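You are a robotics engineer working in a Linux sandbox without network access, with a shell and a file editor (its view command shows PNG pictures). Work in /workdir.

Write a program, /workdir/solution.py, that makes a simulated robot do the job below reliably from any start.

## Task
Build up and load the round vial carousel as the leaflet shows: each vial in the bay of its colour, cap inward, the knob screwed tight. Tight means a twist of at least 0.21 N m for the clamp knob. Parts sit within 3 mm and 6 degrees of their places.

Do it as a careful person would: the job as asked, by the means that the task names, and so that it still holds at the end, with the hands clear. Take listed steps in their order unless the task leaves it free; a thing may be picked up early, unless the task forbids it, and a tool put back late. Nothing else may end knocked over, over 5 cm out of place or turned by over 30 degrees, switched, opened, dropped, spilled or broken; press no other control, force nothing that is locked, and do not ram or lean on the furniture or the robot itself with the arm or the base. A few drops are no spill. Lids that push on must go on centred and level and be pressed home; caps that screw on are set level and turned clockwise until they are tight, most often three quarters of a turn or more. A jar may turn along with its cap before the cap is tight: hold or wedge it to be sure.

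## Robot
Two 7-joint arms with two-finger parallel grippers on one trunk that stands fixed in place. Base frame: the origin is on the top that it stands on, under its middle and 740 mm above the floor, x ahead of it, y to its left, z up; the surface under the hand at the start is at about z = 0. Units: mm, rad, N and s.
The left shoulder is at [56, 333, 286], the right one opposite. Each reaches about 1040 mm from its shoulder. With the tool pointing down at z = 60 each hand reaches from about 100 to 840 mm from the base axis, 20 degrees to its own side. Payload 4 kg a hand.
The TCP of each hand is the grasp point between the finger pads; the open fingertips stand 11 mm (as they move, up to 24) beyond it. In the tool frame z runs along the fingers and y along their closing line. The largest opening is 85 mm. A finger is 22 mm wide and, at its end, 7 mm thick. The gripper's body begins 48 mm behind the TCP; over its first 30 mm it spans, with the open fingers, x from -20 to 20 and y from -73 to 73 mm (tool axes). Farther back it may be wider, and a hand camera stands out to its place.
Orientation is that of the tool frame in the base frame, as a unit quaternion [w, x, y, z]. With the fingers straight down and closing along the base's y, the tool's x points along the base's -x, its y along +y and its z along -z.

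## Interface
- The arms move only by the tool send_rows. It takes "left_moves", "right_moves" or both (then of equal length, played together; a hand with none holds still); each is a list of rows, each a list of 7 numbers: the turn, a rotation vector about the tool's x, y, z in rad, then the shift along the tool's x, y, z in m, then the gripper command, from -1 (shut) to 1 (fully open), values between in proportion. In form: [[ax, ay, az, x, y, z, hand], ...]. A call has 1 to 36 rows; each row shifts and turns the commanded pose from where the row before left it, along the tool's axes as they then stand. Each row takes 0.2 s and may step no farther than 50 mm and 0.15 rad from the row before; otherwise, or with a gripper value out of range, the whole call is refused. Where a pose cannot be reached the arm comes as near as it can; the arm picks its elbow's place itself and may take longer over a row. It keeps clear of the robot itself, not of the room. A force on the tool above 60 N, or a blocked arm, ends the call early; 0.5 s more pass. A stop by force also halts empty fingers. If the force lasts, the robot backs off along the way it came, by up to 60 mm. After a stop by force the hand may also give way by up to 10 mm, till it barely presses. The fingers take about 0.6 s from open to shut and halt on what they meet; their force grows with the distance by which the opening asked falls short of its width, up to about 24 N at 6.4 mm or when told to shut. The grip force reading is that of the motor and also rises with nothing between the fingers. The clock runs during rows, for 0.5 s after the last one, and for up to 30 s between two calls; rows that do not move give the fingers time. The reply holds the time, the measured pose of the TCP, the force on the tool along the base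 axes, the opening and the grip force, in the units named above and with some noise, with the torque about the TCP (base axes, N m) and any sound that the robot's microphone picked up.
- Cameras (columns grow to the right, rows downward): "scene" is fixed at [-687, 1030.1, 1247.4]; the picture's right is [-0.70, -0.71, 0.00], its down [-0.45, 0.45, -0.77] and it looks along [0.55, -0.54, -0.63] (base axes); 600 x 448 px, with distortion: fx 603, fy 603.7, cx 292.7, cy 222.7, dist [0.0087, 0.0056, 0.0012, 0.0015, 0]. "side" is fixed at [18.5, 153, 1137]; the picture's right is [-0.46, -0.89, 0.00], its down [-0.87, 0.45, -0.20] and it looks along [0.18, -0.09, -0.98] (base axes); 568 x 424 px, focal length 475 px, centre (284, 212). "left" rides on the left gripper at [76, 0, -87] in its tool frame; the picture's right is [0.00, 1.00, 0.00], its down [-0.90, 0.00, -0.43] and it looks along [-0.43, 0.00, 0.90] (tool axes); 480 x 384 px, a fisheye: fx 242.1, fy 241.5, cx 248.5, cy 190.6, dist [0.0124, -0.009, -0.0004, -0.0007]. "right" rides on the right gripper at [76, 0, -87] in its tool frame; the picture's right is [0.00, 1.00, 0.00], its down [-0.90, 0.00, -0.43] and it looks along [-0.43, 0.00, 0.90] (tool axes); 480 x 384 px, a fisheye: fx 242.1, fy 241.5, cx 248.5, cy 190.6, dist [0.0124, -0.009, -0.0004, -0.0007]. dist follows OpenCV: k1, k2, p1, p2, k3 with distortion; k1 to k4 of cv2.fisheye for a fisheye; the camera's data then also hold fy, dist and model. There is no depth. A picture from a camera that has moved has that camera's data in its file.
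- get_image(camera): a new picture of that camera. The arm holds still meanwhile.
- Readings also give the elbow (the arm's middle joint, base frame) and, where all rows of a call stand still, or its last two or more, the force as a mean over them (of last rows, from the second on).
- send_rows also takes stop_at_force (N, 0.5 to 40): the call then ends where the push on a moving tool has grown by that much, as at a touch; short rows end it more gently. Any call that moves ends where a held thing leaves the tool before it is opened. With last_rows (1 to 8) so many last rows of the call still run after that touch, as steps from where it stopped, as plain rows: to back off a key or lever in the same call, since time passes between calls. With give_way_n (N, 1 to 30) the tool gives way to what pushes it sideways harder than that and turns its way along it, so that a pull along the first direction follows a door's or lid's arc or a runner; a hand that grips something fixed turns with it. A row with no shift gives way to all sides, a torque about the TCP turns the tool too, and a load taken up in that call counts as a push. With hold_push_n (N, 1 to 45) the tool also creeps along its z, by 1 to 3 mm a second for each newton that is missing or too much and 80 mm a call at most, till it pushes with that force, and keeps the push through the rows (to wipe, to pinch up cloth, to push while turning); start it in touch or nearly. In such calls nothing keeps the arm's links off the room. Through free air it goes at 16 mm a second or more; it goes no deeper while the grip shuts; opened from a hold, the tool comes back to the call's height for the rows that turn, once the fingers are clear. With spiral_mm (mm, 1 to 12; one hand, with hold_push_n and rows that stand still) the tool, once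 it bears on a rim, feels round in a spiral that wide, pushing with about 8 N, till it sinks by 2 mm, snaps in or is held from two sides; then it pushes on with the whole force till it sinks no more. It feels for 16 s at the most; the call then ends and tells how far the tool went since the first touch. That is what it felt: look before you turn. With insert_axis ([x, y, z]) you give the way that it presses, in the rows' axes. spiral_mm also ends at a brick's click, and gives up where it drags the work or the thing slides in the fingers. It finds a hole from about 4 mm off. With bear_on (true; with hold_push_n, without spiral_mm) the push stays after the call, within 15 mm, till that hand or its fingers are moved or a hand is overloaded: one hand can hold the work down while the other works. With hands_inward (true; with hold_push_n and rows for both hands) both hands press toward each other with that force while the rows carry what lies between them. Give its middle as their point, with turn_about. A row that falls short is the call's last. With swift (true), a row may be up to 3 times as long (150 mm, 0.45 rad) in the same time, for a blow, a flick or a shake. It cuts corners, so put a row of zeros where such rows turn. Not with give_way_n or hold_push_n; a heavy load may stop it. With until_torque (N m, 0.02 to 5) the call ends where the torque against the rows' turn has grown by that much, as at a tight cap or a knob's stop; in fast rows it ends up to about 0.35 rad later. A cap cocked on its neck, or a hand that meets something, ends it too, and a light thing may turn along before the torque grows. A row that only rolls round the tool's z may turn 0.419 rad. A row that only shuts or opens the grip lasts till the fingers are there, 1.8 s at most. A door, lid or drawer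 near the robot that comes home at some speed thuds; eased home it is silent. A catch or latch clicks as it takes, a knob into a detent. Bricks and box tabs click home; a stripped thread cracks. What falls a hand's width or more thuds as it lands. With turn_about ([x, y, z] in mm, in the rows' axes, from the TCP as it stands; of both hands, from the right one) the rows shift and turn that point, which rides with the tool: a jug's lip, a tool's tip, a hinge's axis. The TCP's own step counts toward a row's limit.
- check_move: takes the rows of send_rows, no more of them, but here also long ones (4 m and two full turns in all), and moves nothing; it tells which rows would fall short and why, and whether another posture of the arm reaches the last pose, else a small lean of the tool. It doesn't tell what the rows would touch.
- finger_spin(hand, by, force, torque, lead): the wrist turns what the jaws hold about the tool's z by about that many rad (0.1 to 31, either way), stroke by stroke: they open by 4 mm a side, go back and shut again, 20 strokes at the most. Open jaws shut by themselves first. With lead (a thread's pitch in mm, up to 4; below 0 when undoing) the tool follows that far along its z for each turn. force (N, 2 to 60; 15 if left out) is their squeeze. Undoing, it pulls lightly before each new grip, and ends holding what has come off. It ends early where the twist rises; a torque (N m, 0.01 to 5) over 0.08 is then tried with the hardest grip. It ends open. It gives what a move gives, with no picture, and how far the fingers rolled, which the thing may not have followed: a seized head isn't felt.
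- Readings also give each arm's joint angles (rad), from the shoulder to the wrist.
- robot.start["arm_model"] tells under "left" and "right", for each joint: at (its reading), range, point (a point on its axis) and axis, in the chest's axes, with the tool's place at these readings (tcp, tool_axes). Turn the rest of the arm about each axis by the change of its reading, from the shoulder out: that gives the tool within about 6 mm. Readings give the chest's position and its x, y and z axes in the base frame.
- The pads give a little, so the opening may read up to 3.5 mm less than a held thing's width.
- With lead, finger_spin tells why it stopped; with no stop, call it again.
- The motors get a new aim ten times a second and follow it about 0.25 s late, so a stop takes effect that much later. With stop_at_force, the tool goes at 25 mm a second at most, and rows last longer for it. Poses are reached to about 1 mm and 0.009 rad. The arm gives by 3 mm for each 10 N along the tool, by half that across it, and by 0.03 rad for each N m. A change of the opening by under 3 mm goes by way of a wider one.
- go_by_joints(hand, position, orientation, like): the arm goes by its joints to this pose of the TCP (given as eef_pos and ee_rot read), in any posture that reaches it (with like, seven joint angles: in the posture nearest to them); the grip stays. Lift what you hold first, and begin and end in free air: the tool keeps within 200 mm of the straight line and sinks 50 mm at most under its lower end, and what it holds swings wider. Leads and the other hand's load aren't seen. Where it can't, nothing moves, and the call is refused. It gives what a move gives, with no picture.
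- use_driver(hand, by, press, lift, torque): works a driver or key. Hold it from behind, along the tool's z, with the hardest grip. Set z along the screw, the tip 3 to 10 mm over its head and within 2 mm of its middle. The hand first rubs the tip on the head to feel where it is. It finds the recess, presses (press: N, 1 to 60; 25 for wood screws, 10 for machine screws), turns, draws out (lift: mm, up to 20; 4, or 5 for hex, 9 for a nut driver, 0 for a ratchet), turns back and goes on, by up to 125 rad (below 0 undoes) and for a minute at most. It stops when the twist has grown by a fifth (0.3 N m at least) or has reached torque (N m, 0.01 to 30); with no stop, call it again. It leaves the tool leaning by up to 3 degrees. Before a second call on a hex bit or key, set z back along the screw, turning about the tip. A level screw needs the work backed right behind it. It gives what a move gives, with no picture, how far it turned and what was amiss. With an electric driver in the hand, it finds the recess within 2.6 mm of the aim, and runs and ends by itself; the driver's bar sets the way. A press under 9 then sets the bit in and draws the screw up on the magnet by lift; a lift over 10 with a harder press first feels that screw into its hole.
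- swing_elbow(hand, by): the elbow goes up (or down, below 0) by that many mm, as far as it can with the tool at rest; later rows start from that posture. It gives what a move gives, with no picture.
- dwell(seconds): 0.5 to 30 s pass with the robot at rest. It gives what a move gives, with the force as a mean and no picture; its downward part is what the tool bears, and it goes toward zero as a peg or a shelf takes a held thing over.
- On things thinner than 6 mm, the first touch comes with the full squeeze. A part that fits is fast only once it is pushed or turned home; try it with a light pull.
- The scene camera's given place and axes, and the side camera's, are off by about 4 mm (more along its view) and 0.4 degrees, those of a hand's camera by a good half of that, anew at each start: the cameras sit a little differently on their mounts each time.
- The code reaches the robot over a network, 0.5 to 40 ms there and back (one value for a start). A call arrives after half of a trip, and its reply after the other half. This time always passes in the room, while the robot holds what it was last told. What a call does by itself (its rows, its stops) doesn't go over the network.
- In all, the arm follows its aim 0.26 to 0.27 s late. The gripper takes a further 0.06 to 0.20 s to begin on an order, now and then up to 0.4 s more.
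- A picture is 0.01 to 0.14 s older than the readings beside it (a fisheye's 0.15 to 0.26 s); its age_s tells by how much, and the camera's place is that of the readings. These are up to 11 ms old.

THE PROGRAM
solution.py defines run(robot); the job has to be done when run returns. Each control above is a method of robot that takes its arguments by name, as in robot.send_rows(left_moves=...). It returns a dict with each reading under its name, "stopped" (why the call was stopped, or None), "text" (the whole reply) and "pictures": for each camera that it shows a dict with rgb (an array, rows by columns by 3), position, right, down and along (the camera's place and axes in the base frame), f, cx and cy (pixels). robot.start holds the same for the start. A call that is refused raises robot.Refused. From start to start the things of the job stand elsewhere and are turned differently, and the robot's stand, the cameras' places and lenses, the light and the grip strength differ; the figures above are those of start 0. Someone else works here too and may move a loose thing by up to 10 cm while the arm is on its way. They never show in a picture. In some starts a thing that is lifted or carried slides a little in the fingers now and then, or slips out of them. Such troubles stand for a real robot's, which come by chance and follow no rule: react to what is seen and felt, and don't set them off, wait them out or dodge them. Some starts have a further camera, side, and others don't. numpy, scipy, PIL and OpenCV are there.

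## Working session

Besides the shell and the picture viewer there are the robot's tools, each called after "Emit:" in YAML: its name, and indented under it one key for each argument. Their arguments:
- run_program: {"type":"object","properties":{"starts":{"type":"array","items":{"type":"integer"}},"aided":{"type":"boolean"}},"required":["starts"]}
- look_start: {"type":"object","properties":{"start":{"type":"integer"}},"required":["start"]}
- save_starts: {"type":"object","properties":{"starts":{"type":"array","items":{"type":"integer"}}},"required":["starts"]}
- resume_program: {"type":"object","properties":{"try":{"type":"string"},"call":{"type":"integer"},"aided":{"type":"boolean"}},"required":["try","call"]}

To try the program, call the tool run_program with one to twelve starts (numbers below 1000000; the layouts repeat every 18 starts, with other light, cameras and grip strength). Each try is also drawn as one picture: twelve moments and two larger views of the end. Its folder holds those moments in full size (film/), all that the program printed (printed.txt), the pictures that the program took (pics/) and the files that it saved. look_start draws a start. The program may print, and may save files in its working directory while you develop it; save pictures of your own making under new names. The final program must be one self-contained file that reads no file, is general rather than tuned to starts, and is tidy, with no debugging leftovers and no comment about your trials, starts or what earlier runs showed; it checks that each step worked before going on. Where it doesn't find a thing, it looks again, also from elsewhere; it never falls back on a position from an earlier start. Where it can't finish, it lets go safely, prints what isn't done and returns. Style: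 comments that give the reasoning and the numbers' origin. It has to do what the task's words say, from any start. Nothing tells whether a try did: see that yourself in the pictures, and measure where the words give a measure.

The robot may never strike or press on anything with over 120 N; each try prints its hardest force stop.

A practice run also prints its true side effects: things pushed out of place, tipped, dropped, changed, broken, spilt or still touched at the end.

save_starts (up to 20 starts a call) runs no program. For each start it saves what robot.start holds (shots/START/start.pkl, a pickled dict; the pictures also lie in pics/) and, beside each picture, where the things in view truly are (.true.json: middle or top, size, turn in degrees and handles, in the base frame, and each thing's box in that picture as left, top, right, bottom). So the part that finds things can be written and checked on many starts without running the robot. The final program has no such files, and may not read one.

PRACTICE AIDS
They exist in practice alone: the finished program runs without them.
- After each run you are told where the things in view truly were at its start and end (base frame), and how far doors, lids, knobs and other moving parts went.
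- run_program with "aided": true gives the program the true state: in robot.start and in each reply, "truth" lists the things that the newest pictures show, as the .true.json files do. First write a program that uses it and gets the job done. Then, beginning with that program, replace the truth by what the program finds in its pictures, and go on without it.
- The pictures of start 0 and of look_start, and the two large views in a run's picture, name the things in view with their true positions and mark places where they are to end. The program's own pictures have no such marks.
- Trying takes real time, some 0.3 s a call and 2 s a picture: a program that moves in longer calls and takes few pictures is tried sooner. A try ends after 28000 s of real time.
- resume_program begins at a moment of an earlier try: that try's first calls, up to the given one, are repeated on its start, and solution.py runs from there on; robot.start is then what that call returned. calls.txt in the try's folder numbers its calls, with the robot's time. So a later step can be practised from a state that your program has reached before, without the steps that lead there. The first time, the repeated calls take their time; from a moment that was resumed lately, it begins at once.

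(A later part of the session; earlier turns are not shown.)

```bash
cd /workdir && cat prog/f_xfallen.py prog/g_cell.py
```

```text
# ---------------------------------------------------------------------------------------------
# Finding a part that has fallen and may lie any way
# ---------------------------------------------------------------------------------------------

LEVELS = np.arange(3.0, 100, 6.0)  # the heights at which edges are looked for
BINS = 12                          # the directions that are told apart
TUMBLED = (3.0, 3.0, 4.0, 0.15, 0.15, 0.1)  # how far such a part may be from where it is first guessed
FOUND = 0.58   # a match that rates this high is the part itself
LIKELY = 0.47  # other things, such as the leaflet's print, rate up to this


def freshness(view, known, solids):
    """A picture that is 1, except on the edges of what is known: an edge there tells nothing."""
    mask, rows = np.ones(view.image.shape[:2], np.float32), visible(known, np.eye(4), view, solids)
    ends = view.project(rows[:, None, :3] + rows[:, None, 3:6] * [[-2.5], [2.5]])
    cv2.polylines(mask, np.round(ends).astype(np.int32), False, 0, 2)
    return mask


def evidence(kind, views, masks, plan, solids):
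    """How well the views agree on a new edge, for each direction, level and every second place of
    the plan. One more entry after the directions tells how well they agree on the kind's shade."""
    directions = np.array(circle(1, BINS), np.float32).T
    volume = []
    for places in map(plan.at, LEVELS):
        layers, coarse = [], places[::2, ::2]
        for view, mask in zip(views, masks):
            pixels = view.project(places)
            edges = np.maximum(edge_field(sample(view.image, pixels), 0.6)[..., :2] @ directions, 0)
            edges = cv2.dilate(np.minimum(edges, 0.5 + 0.5 * sample(mask, pixels)[..., None]), None)[::2, ::2]
            layer = np.dstack([edges, kind.likeness(view.shade(coarse), upright=False)])
            layers.append(np.where(view.sees(coarse, margin=3)[..., None], layer, 0.3))
        doubters = np.sort(layers, 0)[:(len(views) + 1) // 2]
        volume.append(doubters.mean(0) * (distance_to(solids, coarse) > -3)[..., None])
    return np.moveaxis(np.array(volume), -1, 0)


def attitudes(kind):
    """The ways a part can be tipped, about 15 degrees apart, less those that look the same."""
    for tilt in np.arange(7 if kind in (STOP, COLLAR, SPIDER) else 13) * PI / 12:
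        if kind.axle:
            yield turn("y", tilt - PI / 2 * (kind.axle == "x"))
        else:
            count = max(1, 4 * round(6 * math.sin(tilt)) // kind.ways)
            yield from turn("y", tilt) @ turn("z", np.arange(count) * 2 * PI / kind.ways / count)


def propose_fallen(kind, volume, plan, count):
    """The poses that have the most evidence. The part's outline from above is laid over the
    volume at every place at once, by adding up shifted copies of the volume."""
    cell = np.array([LEVELS[1] - LEVELS[0], 2 * plan.step, 2 * plan.step])
    edges = placed(shift(*-kind.middle), np.unique(kind.edges, axis=0))
    reach = length(edges[:, :3]).max()
    pad = np.ceil(reach / cell).astype(int) + 1
    volume = np.pad(np.round(100 * volume).astype(np.int16), [(0, 0), *zip(pad, pad)])
    shape, strides = volume.shape[1:], np.array(volume.strides[1:]) // volume.itemsize
    volume, first = volume.reshape(BINS + 1, -1), pad @ strides
    yaws = np.linspace(0, 2 * PI, math.ceil(PI * reach / plan.step / 1.5), endpoint=False)
    found = []
    for attitude in attitudes(kind):
        rows = placed(attitude, edges)
        start = first + max(0, int(-rows[:, 2].min() / cell[0] - 1)) * strides[0]  # not through the table
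        rows = rows[facing(rows, np.array([0, 0, 400.0])) & (np.abs(rows[:, 5]) < 0.8)]
        extent = len(np.unique(np.round(rows[:, :2] / 6), axis=0))  # a long outline is rarely met by chance
        rows = rows[::len(rows) // 40 + 1]
        inside = carry(attitude, kind.core - kind.middle)[np.linspace(0, len(kind.core) - 1, 10).astype(int)]
        places = carry(turn("z", yaws), np.r_[rows[:, :3], inside])[..., [2, 0, 1]]
        offsets = np.round(places / cell).astype(int) @ strides + start
        bins = np.round((np.arctan2(rows[:, 4], -rows[:, 3]) - yaws[:, None]) / PI * BINS).astype(int) % BINS
        bins = np.c_[bins, np.full((len(yaws), len(inside)), BINS)]
        for yaw, *terms in zip(yaws, bins, offsets):
            score = np.zeros(volume.shape[1] - first - start, np.int16)
            for entry, offset in zip(*terms):
                score += volume[entry, offset:offset + len(score)]
            z, x, y = (np.unravel_index(start + score.argmax(), shape) - pad) * cell + (LEVELS[0], *plan.corner)
            found.append(((score.max() / bins.shape[1] - 40) * math.sqrt(extent), (x, y, yaw, z), attitude))
    poses, outlines, marks = [], [], kind.edges[::len(kind.edges) // 12, :3]
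    for _, place, attitude in sorted(found, key=first_of, reverse=True):
        pose = flat(*place) @ attitude @ shift(*-kind.middle)
        outline = carry(pose @ kind.likes, marks)
        if all(length(outline - other).mean(-1).min() > 8 for other in outlines):
            poses.append(pose)
            outlines.append(outline[0])
        if len(poses) == count:
            break
    return poses


def outline_share(kind, pose, views, masks, solids):
    """The share of a part's outline that lies on new edges; less if little of it is in sight."""
    hits, count = 0.0, 8.0 * len(views)
    for view, mask in zip(views, masks):
        rows = placed(pose, visible(np.unique(kind.edges, axis=0), pose, view, solids))
        if len(rows):
            wanted, (pixels, _, found) = view.project(rows[:, :3]), view.edges(rows, 1.25)
            fresh = 0.15 + 0.85 * sample(mask, wanted)
            hits, count = hits + fresh[found & (length(pixels - wanted) < 0.8)].sum(), count + fresh.sum()
    return hits / count


def rating_of(kind, pose, views, masks, solids):
    """That share, less if the shade is wrong."""
    core = carry(pose, kind.core)
    likeness = [kind.likeness(view.shade(core), upright=False)[view.sees(core, solids)] for view in views]
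    return outline_share(kind, pose, views, masks, solids) * min(1.0, 1.3 * np.hstack([0, *likeness]).mean())


def laid_flat(kind, pose, solids):
    """The pose with the nearest face level and resting on what is under it, if there is one nearby."""
    axis = pose[:3, np.abs(pose[2, :3]).argmax()]
    tip = np.cross(axis * np.sign(axis[2]), (0, 0, 1))
    tip *= math.asin(length(tip)) / (length(tip) + 1e-9)
    pose = about(carry(pose, kind.middle[None])[0], twist(np.r_[0, 0, 0, tip])) @ pose
    rises = np.arange(-6, 6, 0.1)
    free = distance_to(solids, carry(pose, kind.edges[:, :3]) + rises[:, None, None] * (0, 0, 1)).min(1) > -0.05
    return shift(z=rises[free.argmax()]) @ pose if free[-1] and not free[0] else None


def fit_fallen(kind, pose, views, masks, solids):
    """Fit a part in all six freedoms; gives its rating and its pose. Pictures tell a tilt only to
    about 5 degrees, so the part is taken to lie flat if that looks nearly as good."""
    for reach in (4.0, 2.0):  # twice, since the first fit may bring other edges into sight
        pose = refine(np.unique(kind.edges, axis=0), pose, views, solids, TUMBLED, reach=reach)[0]
    fits = [(rating_of(kind, pose, views, masks, solids), pose)]
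    pose = laid_flat(kind, pose, solids)
    if pose is not None:
        pose = refine(kind.edges, pose, views, solids)[0]
        fits.append((1.12 * rating_of(kind, pose, views, masks, solids), pose))
    return max(fits, key=first_of)


def hollow(pose, views):
    """Above 0 if the views show the knob's hole in its underside, below 0 if they show none.
    The hole's log brightness is 0.5 under that of the ring round it, the dome's middle 0.1 at most."""
    hole, ring = (carry(pose, np.array([(*p, 0) for p in circle(radius, 12)])) for radius in (2, 9))
    return sum((view.shade(ring) - view.shade(hole))[:, 2].mean() - 0.25 for view in views
               if (pose[:3, 3] - view.eye) @ pose[:3, 2] > 0.25 * length(pose[:3, 3] - view.eye))


def right_way_up(kind, pose, views):
    """Of the poses that have the same outline, the true one or else the most upright.
    End stops and the collar have no top or bottom."""
    poses = [pose, pose @ kind.flips[0]] if kind in (STOP, COLLAR, KNOB) else [pose]
    if kind is KNOB:
        return max(poses, key=lambda pose: hollow(pose, views))
    return max((pose @ like for pose in poses for like in kind.likes), key=lambda same: same[2, 2])


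# ---------------------------------------------------------------------------------------------
# The two arms over the table: looking round and getting about
# ---------------------------------------------------------------------------------------------

# What each hand looks at first: (ahead of the disc, to the hand's own side of it), from how far,
# and which way the camera faces. The three views of the disc from three sides calibrate it.
SURVEY = [((0, 0), 240, 0), ((170, 200), 330, 0), ((60, 270), 330, PI / 2), ((0, 0), 240, PI / 2),
          ((-200, 100), 330, PI), ((-200, 330), 330, PI), ((0, 0), 240, PI)]
ALL_ROUND = np.arange(12) * PI / 6
SEATED = (1.5, 1.5, 1.5, 0.03, 0.03, 0.03)  # how far a part in its seat may seem to be off


class Cell:
    """The robot and what it knows of the table."""

    def __init__(self, robot):
        readings = dict(robot.start)
        self.start_pictures = readings["pictures"]
        self.arms = [Arm(robot, side, readings) for side in ("right", "left")]
        self.disc, self.corner, self.border = None, None, None
        self.steps = leaflet_steps()
        self.fixed, self.things, self.views = list(MAST), [], []
        self.cradle = []  # the vials' places in it

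    def other(self, arm):
        return self.arms[1 - self.arms.index(arm)]

    def loose(self, kind):
        return [thing for thing in self.things if thing.kind is kind and not thing.seat]

    def open_seats(self):
        return [seat for step in self.steps for seat in step if all(thing.seat is not seat for thing in self.things)]

    def due(self):
        """The open seats of the first step that isn't done."""
        seats = self.open_seats()
        return next(([seat for seat in seats if seat in step] for step in self.steps if set(step) & set(seats)), [])

    def missing(self):
        return [kind for kind in PARTS if sum(thing.kind is kind for thing in self.things) < kind.count]

    def is_new(self, part):
        return all(length(part.middle - thing.middle) > 6 for thing in self.things if thing.kind is part.kind)

    def solids(self, but=None):
        """Everything but the arms, what they hold, and one more thing."""
        absent = [but] + [arm.load for arm in self.arms]
        return (self.fixed + ([] if self.disc is None else moved(self.disc, [DISC_SOLID, POST_SOLID]))
                + [solid for pose in self.cradle for solid in moved(pose, [CRADLE_SOLID])]
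                + [solid for thing in self.things if thing not in absent for solid in thing.solids()])

    def set_disc(self, pose):
        self.disc = pose
        for thing in self.things:
            if thing.seat:
                thing.pose = pose @ thing.seat.pose

    def go(self, arm, joints, solids=()):
        other = self.other(arm)
        way = joints is not None and arm.route(joints, self.solids() + other.solids(other.joints) + list(solids))
        if not way:
            raise Trouble(f"the {arm.side} arm has no free way")
        for stop in way:
            arm.swing(stop)

    def park(self, arm):
        if not arm.is_parked:
            self.go(arm, arm.parked)

    def look_at(self, arm, point, distance, yaws, lean=0.0):
        """A view of a point from about straight above, or None if this arm can't get one."""
        other = self.other(arm)
        solids, postures = self.solids() + other.solids(other.parked), []
        for pitch, yaw in product((0, 0.3, -0.3, 0.6), yaws):
            hand = pointing(yaw, lean + pitch)
            eye = point - distance * hand[:3, :3] @ (-0.2, 0, 0.98)  # this keeps the fingers out of sight
            joints = posture(arm.side, shift(*eye) @ hand @ shift(*-CAMERA_AT))
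            if (joints is not None and arm.clearance(joints, solids, arm.width)[0] > 20
                    and not hidden(MAST + column_of(arm.side), point[None], eye, 10)[0]):
                postures.append((8 * abs(pitch) + length(joints - arm.joints), joints))
        for _, joints in sorted(postures, key=first_of)[:3]:
            with attempt():
                self.park(other)
                self.go(arm, joints)
                return arm.look()
        return None

    def plan_round(self, middle, reach, step=2.0):
        """A plan of the table within reach of a point."""
        high = np.minimum(middle[:2] + reach, self.corner)
        return Plan((max(middle[0] - reach, 0), high[0]), (middle[1] - reach, high[1]), step)

    def orient(self, pictures):
        """Find the furniture and the disc in pictures from afar."""
        views = [View(picture) for picture in pictures.values()]
        self.disc = guess_disc(views)
        for view in views:  # without the disc, the middle of the arms' reach will do
            view.table = table_shade([view], shift(350) if self.disc is None else self.disc)
        self.corner, solids = furniture(views)
        self.fixed, self.views = MAST + solids, []

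    def cover(self, low, high):
        """What may stand where the table hasn't been searched: things 85 mm high to the right of
        y = `low`, and a leaflet along its back to the right of y = `high`."""
        slope = shift(self.corner[0] - 230) @ turn("y", 0.6)
        return [box((-3000, 3000), (-3000, low), (0, 85)), box((0, 200), (-3000, high), (0, 325), frame=slope)]

    def survey(self, aside):
        """Look over the whole work place with both hands, turned by `aside`; calibrate their
        cameras, and find the leaflet, which they have to keep clear of."""
        known = self.fixed
        self.fixed = known + self.cover(3000, 3000)
        if self.disc is None:
            raise Trouble("the disc is nowhere to be seen")
        for arm in self.arms:
            side = MIRROR[arm.side]
            views = [self.look_at(arm, self.disc[:3, 3] + (x, side * y, 0), distance,
                                  side * yaw + aside + np.array([0, -0.4, 0.4])) for (x, y), distance, yaw in SURVEY]
            views = [view for view in views if view]
            arm.mount, self.disc = calibrate(views, self.disc)
            arm.table = table_shade(views, self.disc)
            for view in views:
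                view.table = arm.table
            self.views += views
        # Another kit's place begins past a tape, 385 mm to the disc's right. The arms keep off it,
        # but for the strip into which a part may be moved, and its leaflet begins 95 mm past the tape.
        self.border = self.disc[1, 3] - 385
        known = known + self.cover(self.border - 175, self.border - 95)
        leaflets = find(LEAFLET, self.views, self.plan_round(self.disc[:3, 3], 480, 4.0),
                        known + moved(self.disc, [DISC_SOLID, POST_SOLID]))
        if not leaflets:
            raise Trouble("the leaflet was not found")
        self.fixed, self.things = known, [Thing(LEAFLET, leaflets[0])]

    def get_bearings(self):
        """Make out the work place. If that fails, begin again with the arms out of the fixed
        cameras' way, and with the hands looking from other sides."""
        pictures = self.start_pictures
        for aside in (0, 0.3, -0.3):
            with attempt():
                self.orient(pictures)
                self.survey(aside)
                return
            for arm in self.arms:
                self.park(arm)
            pictures = {name: self.arms[0].call("get_image", camera=name)["pictures"][name] for name in pictures}
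        raise Trouble("the work place could not be made out")

    def add(self, kind, views, plan):
        things = [Thing(kind, pose) for pose in find(kind, views, plan, self.solids())]
        self.things += things
        return things

    def add_rack(self, views, plan):
        """The rack, and the fins that stand in its slots, each whichever way round it is."""
        for rack in self.add(RACK, views, plan):
            for slot in RACK_SLOTS:
                fits = [locate(FIN, rack.pose @ slot @ way, views, 3, 0, rack.solids()) for way in RACK.likes]
                pose, rating = max(fits, key=lambda fit: fit[1])
                if rating > SURE and FIN in self.missing() and self.is_new(Thing(FIN, pose)):
                    self.things.append(Thing(FIN, pose))

    def take_stock(self):
        """Find everything in the survey's views, the large and the distinct things first."""
        coarse, fine = (self.plan_round(self.disc[:3, 3], 480, step) for step in (4.0, 2.0))
        self.add_rack(self.views, coarse)
        self.cradle = [vial.pose for kind in VIALS.values() for vial in self.add(kind, self.views, fine)]
        for kind in (SPIDER, COLLAR, STOP, KNOB):
            self.add(kind, self.views, fine)
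        self.look_again([])

    def views_of(self, point, distance=240):
        """Slanting views of a place from up to four sides, by whichever arm can get them."""
        views = []
        for arm in sorted(self.arms, key=lambda arm: length(shoulder_of(arm.side) - point) + 100 * arm.is_parked):
            for yaw in np.arange(4) * PI / 2:
                view = self.look_at(arm, point, distance, yaw + np.array([0, 0.4, -0.4]), lean=0.2)
                views += [view] if view else []
            if len(views) > 2:
                break
        return views

    def masks(self, views, but=None):
        """For each view, where it shows no edge of what is known."""
        known = [placed(self.disc, np.r_[DISC_EDGES, DISC_SLOTS])]
        known += [placed(thing.pose, rows) for thing in self.things if thing is not but
                  for rows in [thing.kind.edges] + [RACK_LINES] * (thing.kind is RACK)]
        return [freshness(view, np.vstack(known), self.solids(but)) for view in views]

    def plausibility(self, part, solids):
        """How much a match counts for where it is. Past the border, what was there at the outset is
        the other kit's. A part rests on something, and it was upright when it was last seen."""
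        under = carry(part.pose, part.kind.core) * (1, 1, 0)
        if not self.is_new(part) or part.middle[1] < self.border and bare(self.views, under).mean() < 0.5:
            return 0.0
        afloat = distance_to(solids, carry(part.pose, part.kind.edges[:, :3])).min() > 2.5
        return (0.8 if afloat else 1.0) * (1.05 if part.pose[2, 2] > 0.95 else 1.0)

    def spot(self, kind, views, place, likely):
        """The rating and the pose of the best match for a part near a place, however it lies.
        The `likely` poses are always tried, and so are slots and seats, which count for more."""
        plan, masks, solids = self.plan_round(place, 130, 1.5), self.masks(views), self.solids()

        def fit(guess, weight=1.0):
            rating, pose = fit_fallen(kind, guess, views, masks, solids)
            return weight * rating * self.plausibility(Thing(kind, pose), solids), pose

        homes = [self.disc @ seat.pose for seat in self.open_seats() if seat.kind is kind]
        homes += [rack.pose @ slot @ way for rack in self.loose(RACK) for slot in RACK_SLOTS
                  for way in RACK.likes if kind is FIN]
        guesses = likely + propose_fallen(kind, evidence(kind, views, masks, plan, solids), plan, 14)
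        fits = [fit(pose, 1.2) for pose in homes if apart(pose, shift(*place)) < 160]
        fits += [fit(pose) for pose in guesses if apart(pose, shift(*place)) < 200]
        # A long part's outline changes little when it is shifted along its length or turned over.
        for changes in ([shift(x) for x in (-15, -10, -5, 5, 10, 15)], kind.flips * (kind.ways == 1)):
            best = max(fits, key=first_of)[1]
            fits += [fit(best @ change) for change in changes]
        return max(fits, key=first_of)

    def look_round(self, place, likely):
        """Look for the missing parts at one place, and a second time right at any that seems to be
        there. Gives what it found, as (rating, part)."""
        views, matches = self.views_of(place), []
        if len(views) < 2:
            return []
        if length(place - self.disc[:3, 3]) < 220:
            self.see_disc(views)
        if FIN in self.missing() and not self.loose(RACK):
            self.add_rack(views, self.plan_round(place, 260, 4.0))
        for kind in self.missing():
            rating, pose = self.spot(kind, views, place, likely.get(kind, []))
            if rating > 0.85 * LIKELY:
                middle = Thing(kind, pose).middle
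                close = self.views_of(middle, 200) or views
                rating, pose = self.spot(kind, close, middle, [pose])
                matches.append((rating, Thing(kind, right_way_up(kind, pose, close), fallen=True)))
        return matches

    def accept(self, matches, least):
        """Take the best matches for the missing parts. A part may also have fallen right into a
        seat that is due; only the knob is then not done."""
        for rating, part in sorted(matches, key=first_of, reverse=True):
            if rating > least and part.kind in self.missing() and self.is_new(part):
                self.things.append(part)
                for seat in self.due():
                    if seat.kind is part.kind is not KNOB and part.sits_at(self.disc @ seat.pose):
                        part.seat, part.fallen, part.pose = seat, False, self.disc @ seat.pose

    def forget(self, part, with_holder):
        """Forget a part, and perhaps its holder with all that is in it. Gives where that holder was."""
        self.things.remove(part)
        if not with_holder or part.fallen or part.kind is not FIN:
            return []
        racks = self.loose(RACK)
        self.things = [t for t in self.things if t.kind not in (FIN, RACK) or t.seat or t.fallen]
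        return [rack.middle for rack in racks]

    def in_its_seat(self, part, views):
        """Whether the views show a part in its seat, the right way round. An empty seat shows up to
        0.18 of the outline, a full one about 0.6. A fin may lean by 4 degrees in its slot."""
        kind, masks, solids = part.kind, self.masks(views, part), self.solids(part)

        def share(pose):
            leaning = pose @ turn("x", np.array([0, 0.07, -0.07] if kind is FIN else [0]))
            fits = [refine(kind.edges, guess, views, solids, SEATED)[0] for guess in leaning]
            return max(outline_share(kind, fit, views, masks, solids) for fit in fits)

        return share(part.pose) > max(0.22, share(part.pose @ kind.flips[2]) if kind.ways == 1 else 0)

    def inspect(self, seats):
        """Look at the disc from all sides, and make sure that the parts sit in these seats. A part in
        doubt is looked for anew; if it is nowhere else, it is where it was felt to go."""
        views = self.views_of(self.disc[:3, 3])
        if not self.see_disc(views):
            views = self.find_disc()
        doubtful = [part for part in self.things if part.seat in seats and not self.in_its_seat(part, views)]
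        for part in doubtful:
            print(f"The {part.seat.name} is not clearly in its seat.")
            self.things.remove(part)
            self.look_again([part.middle], least=FOUND)
            if part.kind in self.missing():
                self.things.append(part)

    def look_again(self, places, likely=None, least=LIKELY):
        """Look for the missing parts, first at the given places and then all over the work place.
        `likely` gives, for a kind, the poses that its part may have. A match that is not sure, but
        rates over `least`, is taken only when there is no better one anywhere.
        Tells whether anything was found."""
        everywhere = [self.disc[:3, 3] + (x, y, 0) for x in (0, -190, 170) for y in (100, -100, 290, -290)]
        everywhere.sort(key=lambda place: length(place - places[0]) if places else 0)
        matches, known = [], len(self.things)
        for place in places + everywhere:
            if self.missing():
                matches += self.look_round(place * (1, 1, 0), likely or {})
                self.accept(matches, FOUND)
        self.accept(matches, least)
        return len(self.things) > known

    def see_disc(self, views, span=5.0):
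        """The disc is loose, and any push may shift or turn it; so it is measured again and again."""
        solids = [solid for thing in self.things if thing.seat for solid in thing.solids()]
        solids += [solid for arm in self.arms if arm.load
                   for solid in moved(arm.tool @ arm.held, arm.load.kind.solids)]
        yaws = np.linspace(-span, span, 11) / 100
        pose, _ = search(DISC_EDGES, self.disc, views, span, span / 5, yaws, solids)
        # The arm's own height is off by up to 1 mm, which must not pass for a shift of the disc.
        pose, share, count = refine(DISC_EDGES, pose, views, solids, slack=(3, 3, 0.7, 0, 0, 0.1))
        if share > 0.5 and count > 40:
            self.set_disc(flat(*pose[:2, 3], yaw_of(pose)))
        return share > 0.5 and count > 40

    def find_disc(self):
        """Find the disc wherever it has been moved to. Gives the views that show it."""
        views = self.views_of(self.disc[:3, 3], 330)
        guess = guess_disc(views) if views else None
        if guess is not None:
            self.disc = guess
        if guess is None or not (self.see_disc(views, 12.0) and self.see_disc(views)):
            raise Trouble("the disc was not found again")
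        return views
```

```bash
cd /workdir && cat prog/h_plan.py
```

```text
# ---------------------------------------------------------------------------------------------
# Choosing the arms and the grips
# ---------------------------------------------------------------------------------------------

HOVER = 70.0    # from this far back along its fingers, a hand has the part in the middle of its picture
CARRY = 66.0    # a carried part's foot passes 11 mm over the seated fins and end stops
RELEASE = 0.6   # of the gap: a vial is let go with the fingers 1.6 mm from the fins


@dataclass
class Leg:
    """One hand's turn with a part. It takes it where it lies, or else from the other hand, which
    holds it out at the pose `place`."""
    arm: Arm
    grip: Grip
    place: np.ndarray = None


@dataclass
class Move:
    """How one part gets to its seat, in which it ends turned by `like`, which leaves it looking
    the same. A move without a seat sets it down at a `spot`, to be taken anew."""
    cost: float
    part: Thing
    legs: list
    seat: Seat = None
    like: np.ndarray = field(default_factory=shift)
    spot: np.ndarray = None


def lift_of(part):
    """How far a part is lifted before it is carried; one that lies on others has to clear those."""
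    return max(CARRY - part.lowest, 35.0)


def room_between(grips):
    """For each pair of grips on one part, the distance between two open hands in them."""
    balls = np.array([hand_balls(grip.opening) for grip in grips])
    places = carry(np.array([grip.pose for grip in grips]), balls[..., :3])
    radii = balls[0, :, 3]
    return np.array([(cdist(places.reshape(-1, 3), one).reshape(len(grips), len(radii), -1)
                      - radii - radii[:, None]).min((1, 2)) for one in places])


class Planner:
    def __init__(self, cell):
        self.cell = cell
        self.spoilt = []  # the arms and their tools' poses in moves that went wrong

    def failed(self, move, pose):
        """Note a move that went wrong, whose part had lain at the pose."""
        first, last = move.legs[0], move.legs[-1]
        end = self.cell.disc @ move.seat.pose @ inverse(move.like) if move.seat else move.spot
        self.spoilt += [(first.arm, pose @ first.grip.pose), (last.arm, end @ last.grip.pose)]
        self.spoilt += [(leg.arm, leg.place @ leg.grip.pose) for leg in move.legs[1:]]

    def penalty(self, arm, tool):
        """A tool pose that has failed once is avoided, and one that has failed twice is given up."""
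        count = sum(one is arm and gap_between(tool, pose) < 10 for one, pose in self.spoilt)
        return 1.5 * count if count < 2 else np.inf

    def efforts(self, part, pose, grips, lift, spread=1.0):
        """How awkward it is to hold the part at a pose, for each arm and grip; infinite where the
        arm can't, or would touch something on the way in or out. The fingers open by the share
        `spread` of their gap."""
        cell, table = self.cell, np.full((2, len(grips)), np.inf)
        beside = MAST + [s for thing in cell.things for s in thing.solids()
                         if not thing.seat and thing is not part and thing.kind is not RACK]
        for a, arm in enumerate(cell.arms):
            other = cell.other(arm).solids(cell.other(arm).parked)
            solids = cell.solids(part)
            for g, grip in enumerate(grips):
                tool, opening = pose @ grip.pose, grip.width + spread * grip.gap
                lean = math.acos(np.clip(-tool[2, 2], -1, 1))
                if lean > 1.0:
                    continue
                ends = [posture(arm.side, end) for end in (tool @ shift(z=-HOVER), tool, shift(z=lift) @ tool)]
                if any(end is None for end in ends) or np.abs(np.diff(ends, axis=0)).max() > 0.7:
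                    continue
                way = np.r_[np.linspace(ends[0], ends[1], 4), np.linspace(ends[1], ends[2], 3)[1:]]
                # The fingertips reach farther as they shut; their last millimetre is felt.
                if arm.clearance(ends[1], solids, grip.width)[0] < -1:
                    continue
                elbow_room = arm.clearance(way, other, opening).min() - 5
                if min(arm.clearance(way, solids, opening).min(), elbow_room) > 0.5:
                    room = min(arm.clearance(way, beside, opening).min(), elbow_room / 3)
                    limits = np.maximum(np.abs(ends) - JOINT_RANGE + 0.15, 0).max()
                    table[a, g] = grip.cost + lean + max(0, 15 - room) / 8 + 4 * limits + self.penalty(arm, tool)
        return table

    def taking(self, part, grips):
        return self.efforts(part, part.pose, grips, lift_of(part))

    def putting(self, part, seat):
        grips = part.kind.plain_grips
        table = self.efforts(part, self.cell.disc @ seat.pose, grips, seat.above - seat.pose[2, 3], RELEASE)
        if part.kind is KNOB:
            table[:, KNOB.ways:] = np.inf  # it is screwed on about the hand's own axis
        return table

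    def direct(self, part, seat, taking, putting):
        """The easiest plain grip that serves at both ends. A part that looks the same from several
        sides may go into its seat any of these ways round."""
        grips = part.kind.plain_grips
        sides = len(grips) // len(PITCHES)
        same = np.kron(np.eye(len(PITCHES)), np.ones((sides, sides)) if part.kind.ways > 1 else np.eye(sides))
        total = taking[:, :, None] + putting[:, None, :] + np.where(same, 0, np.inf)
        for a, arm in enumerate(self.cell.arms):
            total[a] += 0.3 * arm.is_parked  # changing arms takes time
        a, taken, put = np.unravel_index(total.argmin(), total.shape)
        like = grips[taken].pose @ inverse(grips[put].pose)
        return Move(total.min(), part, [Leg(self.cell.arms[a], grips[taken])], seat, like)

    def spots(self, part, attitude=np.eye(4)):
        """Poses in which a part can be set down, tipped as in `attitude`. They are on the bare table,
        first where both arms are at ease, 400 mm from their bases. A vial would roll there, so it
        goes back into the cradle."""
        cell, kind = self.cell, part.kind
        others = [solid for thing in cell.things if thing is not part for solid in thing.solids()]
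        if kind.axle == "x":
            return [pose @ like for pose in cell.cradle for like in kind.likes
                    if distance_to(others, pose[:3, 3]) > 20]
        places = cell.plan_round(cell.disc[:3, 3], 340, 25.0).at(0).reshape(-1, 3)
        reach = length(kind.edges[:, :2]).max() + 15
        free = bare(cell.views, places[:, None] + [(*p, 0) for r in (reach / 3, reach) for p in circle(r, 12)])
        room = distance_to(others + moved(cell.disc, [DISC_SOLID]) + MAST, places) - reach
        ease = sum(np.abs(length(places[:, :2] - shoulder_of(side)[:2]) - 400) for side in MIRROR)
        pose = attitude @ shift(*-kind.middle)
        pose = shift(z=-Thing(kind, pose).lowest) @ pose
        return [flat(*places[k, :2], yaw) @ pose for k in np.argsort(ease - 5 * np.minimum(room, 20))
                if free[k].all() and room[k] > 0 for yaw in ALL_ROUND[::3]][:120]

    def by_way_of_table(self, part, seat, putting):
        """A move to a spot from which the part can be taken straight to its seat, or None."""
        kind, moves = part.kind, []
        grips = [grip for grip in kind.plain_grips + kind.odd_grips if grip.pose[2, 2] < -0.6]
        taking = self.taking(part, grips)
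        best = [g for g in np.argsort(taking.min(0))[:10] if taking[:, g].min() < np.inf]
        for pose in self.spots(part) if best and kind is not FIN else []:  # a fin would topple
            total = taking[:, best] + self.efforts(part, pose, [grips[g] for g in best], CARRY)
            if total.min() < np.inf:
                a, k = np.unravel_index(total.argmin(), total.shape)
                onward = self.direct(part, seat, self.efforts(part, pose, kind.plain_grips, CARRY), putting)
                move = Move(total.min() + onward.cost, part, [Leg(self.cell.arms[a], grips[best[k]])], spot=pose)
                moves += [move] if move.cost < np.inf else []
            if len(moves) > 11:
                break
        return min(moves, key=lambda move: move.cost, default=None)

    def meeting(self, part, giver, first, second):
        """A pose at which one arm can hold the part out and the other can take it, or None.
        Each hand comes from its own side, and both lean by as much."""
        taker, solids = self.cell.other(giver), self.cell.solids(part)
        one, two = first.pose[:3, 2], second.pose[:3, 2]
        down = one + two + 0.01 * first.pose[:3, 0]  # hands that face each other get some direction too
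        level = Rotation.align_vectors([(0, -MIRROR[giver.side], 0), (0, 0, -1)], [one - two, down / length(down)])[0]
        attitude = twist(np.r_[0, 0, 0, level.as_rotvec()]) @ shift(*-part.kind.middle)
        leans = (0, 0.5, -0.5) if length(down) > 0.5 else np.arange(6) * PI / 3
        choices = []
        for x, y, z, yaw, lean in product((300, 400), (0, 120, -120), (140, 200), (0, 0.5, -0.5), leans):
            place = flat(x, y, yaw, z) @ turn("y", lean) @ attitude
            ways = [[posture(arm.side, place @ grip.pose @ shift(z=-back)) for back in (0, HOVER)]
                    for arm, grip in ((giver, first), (taker, second))]
            if all(end is not None for way in ways for end in way) and np.abs(np.diff(ways, axis=1)).max() < 0.5:
                limits = min((JOINT_RANGE - np.abs(ways)).min(), 0.3)
                straight = max(0, 0.4 - np.abs(np.array(ways)[..., 5]).min())  # a straight wrist has to whirl
                choices.append((z / 100 + abs(y) / 400 + abs(yaw) / 2 - 4 * limits + 4 * straight
                                + 2 * self.penalty(taker, place @ second.pose), place, ways))
        for _, place, (giving, taking) in sorted(choices, key=first_of):
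            if (giver.clearance(giving, solids, first.opening).min() > 20
                    and taker.clearance(taking, solids, second.opening).min() > 20
                    and taker.clearance(taking[1], giver.solids(giving[0]), second.opening)[0] > 12
                    and giver.clearance(giving[1], taker.solids(taking[0]), first.opening)[0] > 12):
                return place
        return None

    def relay(self, part, seat, putting):
        """A move on which the hands pass the part on till one has it in a grip that seats it, or
        None. It is the cheapest way through a net whose knots are an arm with a grip."""
        kind, arms = part.kind, self.cell.arms
        ends = [(like, g) for like in kind.likes for g in np.flatnonzero(np.isfinite(putting).any(0))]
        grips = [replace(kind.plain_grips[g], pose=like @ kind.plain_grips[g].pose) for like, g in ends]
        grips += kind.odd_grips
        taking = self.taking(part, grips)
        kept = [g for g, grip in enumerate(grips) if grip.cost <= 0.5 or np.isfinite(taking[:, g]).any()]
        grips, count = [grips[g] for g in kept], len(kept)
        room = room_between(grips)
        passing = 2 + np.maximum(12 - room, 0) / 5 + [np.inf if grip.shallow else grip.cost for grip in grips]
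        passing[room < 3] = np.inf
        net = np.full((2 + 2 * count, 2 + 2 * count), np.inf)
        net[0, 2:] = 0.1 + taking[:, kept].ravel()
        net[2:2 + count, 2 + count:] = net[2 + count:, 2:2 + count] = passing
        for a, (k, (_, g)) in product(range(2), enumerate(ends)):
            net[2 + a * count + k, 1] = 0.1 + putting[a, g]
        for _ in range(25):
            knots = cheapest_way(net)[:-1]
            if not knots:
                return None
            legs = [Leg(arms[(knot - 2) // count], grips[(knot - 2) % count]) for knot in knots]
            for k in range(1, len(legs)):
                legs[k].place = self.meeting(part, legs[k - 1].arm, legs[k - 1].grip, legs[k].grip)
                if legs[k].place is None:
                    net[knots[k - 1], knots[k]] = np.inf
                    break
            else:
                return Move(0.0, part, legs, seat, ends[(knots[-1] - 2) % count][0])
        return None

    def next_move(self, seats, later):
        """The next move towards one of the seats. The parts are shared out over these and the
        `later` seats of their kind, so that no awkward part is left with a seat it can't reach.
        A fallen part goes first, since it may lie in the way."""
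        kinds = [seat.kind for seat in seats]
        parts = [thing for thing in self.cell.things if thing.kind in kinds and not thing.seat]
        parts.sort(key=lambda part: not part.fallen)
        every = seats + [seat for seat in later if seat.kind in kinds]
        takings = [self.taking(part, part.kind.plain_grips) for part in parts]
        puttings, moves = {}, {}
        costs = np.full((len(parts), len(every)), 99.0)
        for (i, part), (j, seat) in product(enumerate(parts), enumerate(every)):
            if part.kind is seat.kind:
                if j not in puttings:
                    puttings[j] = self.putting(part, seat)
                moves[i, j] = self.direct(part, seat, takings[i], puttings[j])
                costs[i, j] = min(moves[i, j].cost, 50)
        shares = list(zip(*linear_sum_assignment(costs + 0.1 * costs ** 2)))
        for i, j in sorted(moves, key=lambda pair: (not parts[pair[0]].fallen, pair not in shares, costs[pair])):
            if j < len(seats) and np.isfinite(puttings[j]).any():
                wanted = parts[i], seats[j], puttings[j]
                move = moves[i, j] if costs[i, j] < 50 else self.by_way_of_table(*wanted) or self.relay(*wanted)
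                if move:
                    return move
        self.spoilt.clear()  # after a fresh look, the grips that were given up get another chance
        raise Gone("seems to lie where no hand can take it", parts[0], [parts[0].middle], [parts[0].pose])

    def free_spot(self, arm):
        """Where an arm can set its load down: upright, or else on the face that looks away from the hand."""
        part, down = arm.load, arm.held[2, :3]
        axis = (np.abs(down) + (0, 0, 0.2)).argmax()
        tip = Rotation.align_vectors([(0, 0, -1)], [np.eye(3)[axis] * np.sign(down[axis])])[0]
        for pose in self.spots(part, twist(np.r_[0, 0, 0, tip.as_rotvec()])):
            if self.efforts(part, pose, [arm.grip], CARRY)[self.cell.arms.index(arm), 0] < np.inf:
                return pose
        raise Trouble(f"there is no room to set the {part.kind.name} down")
```

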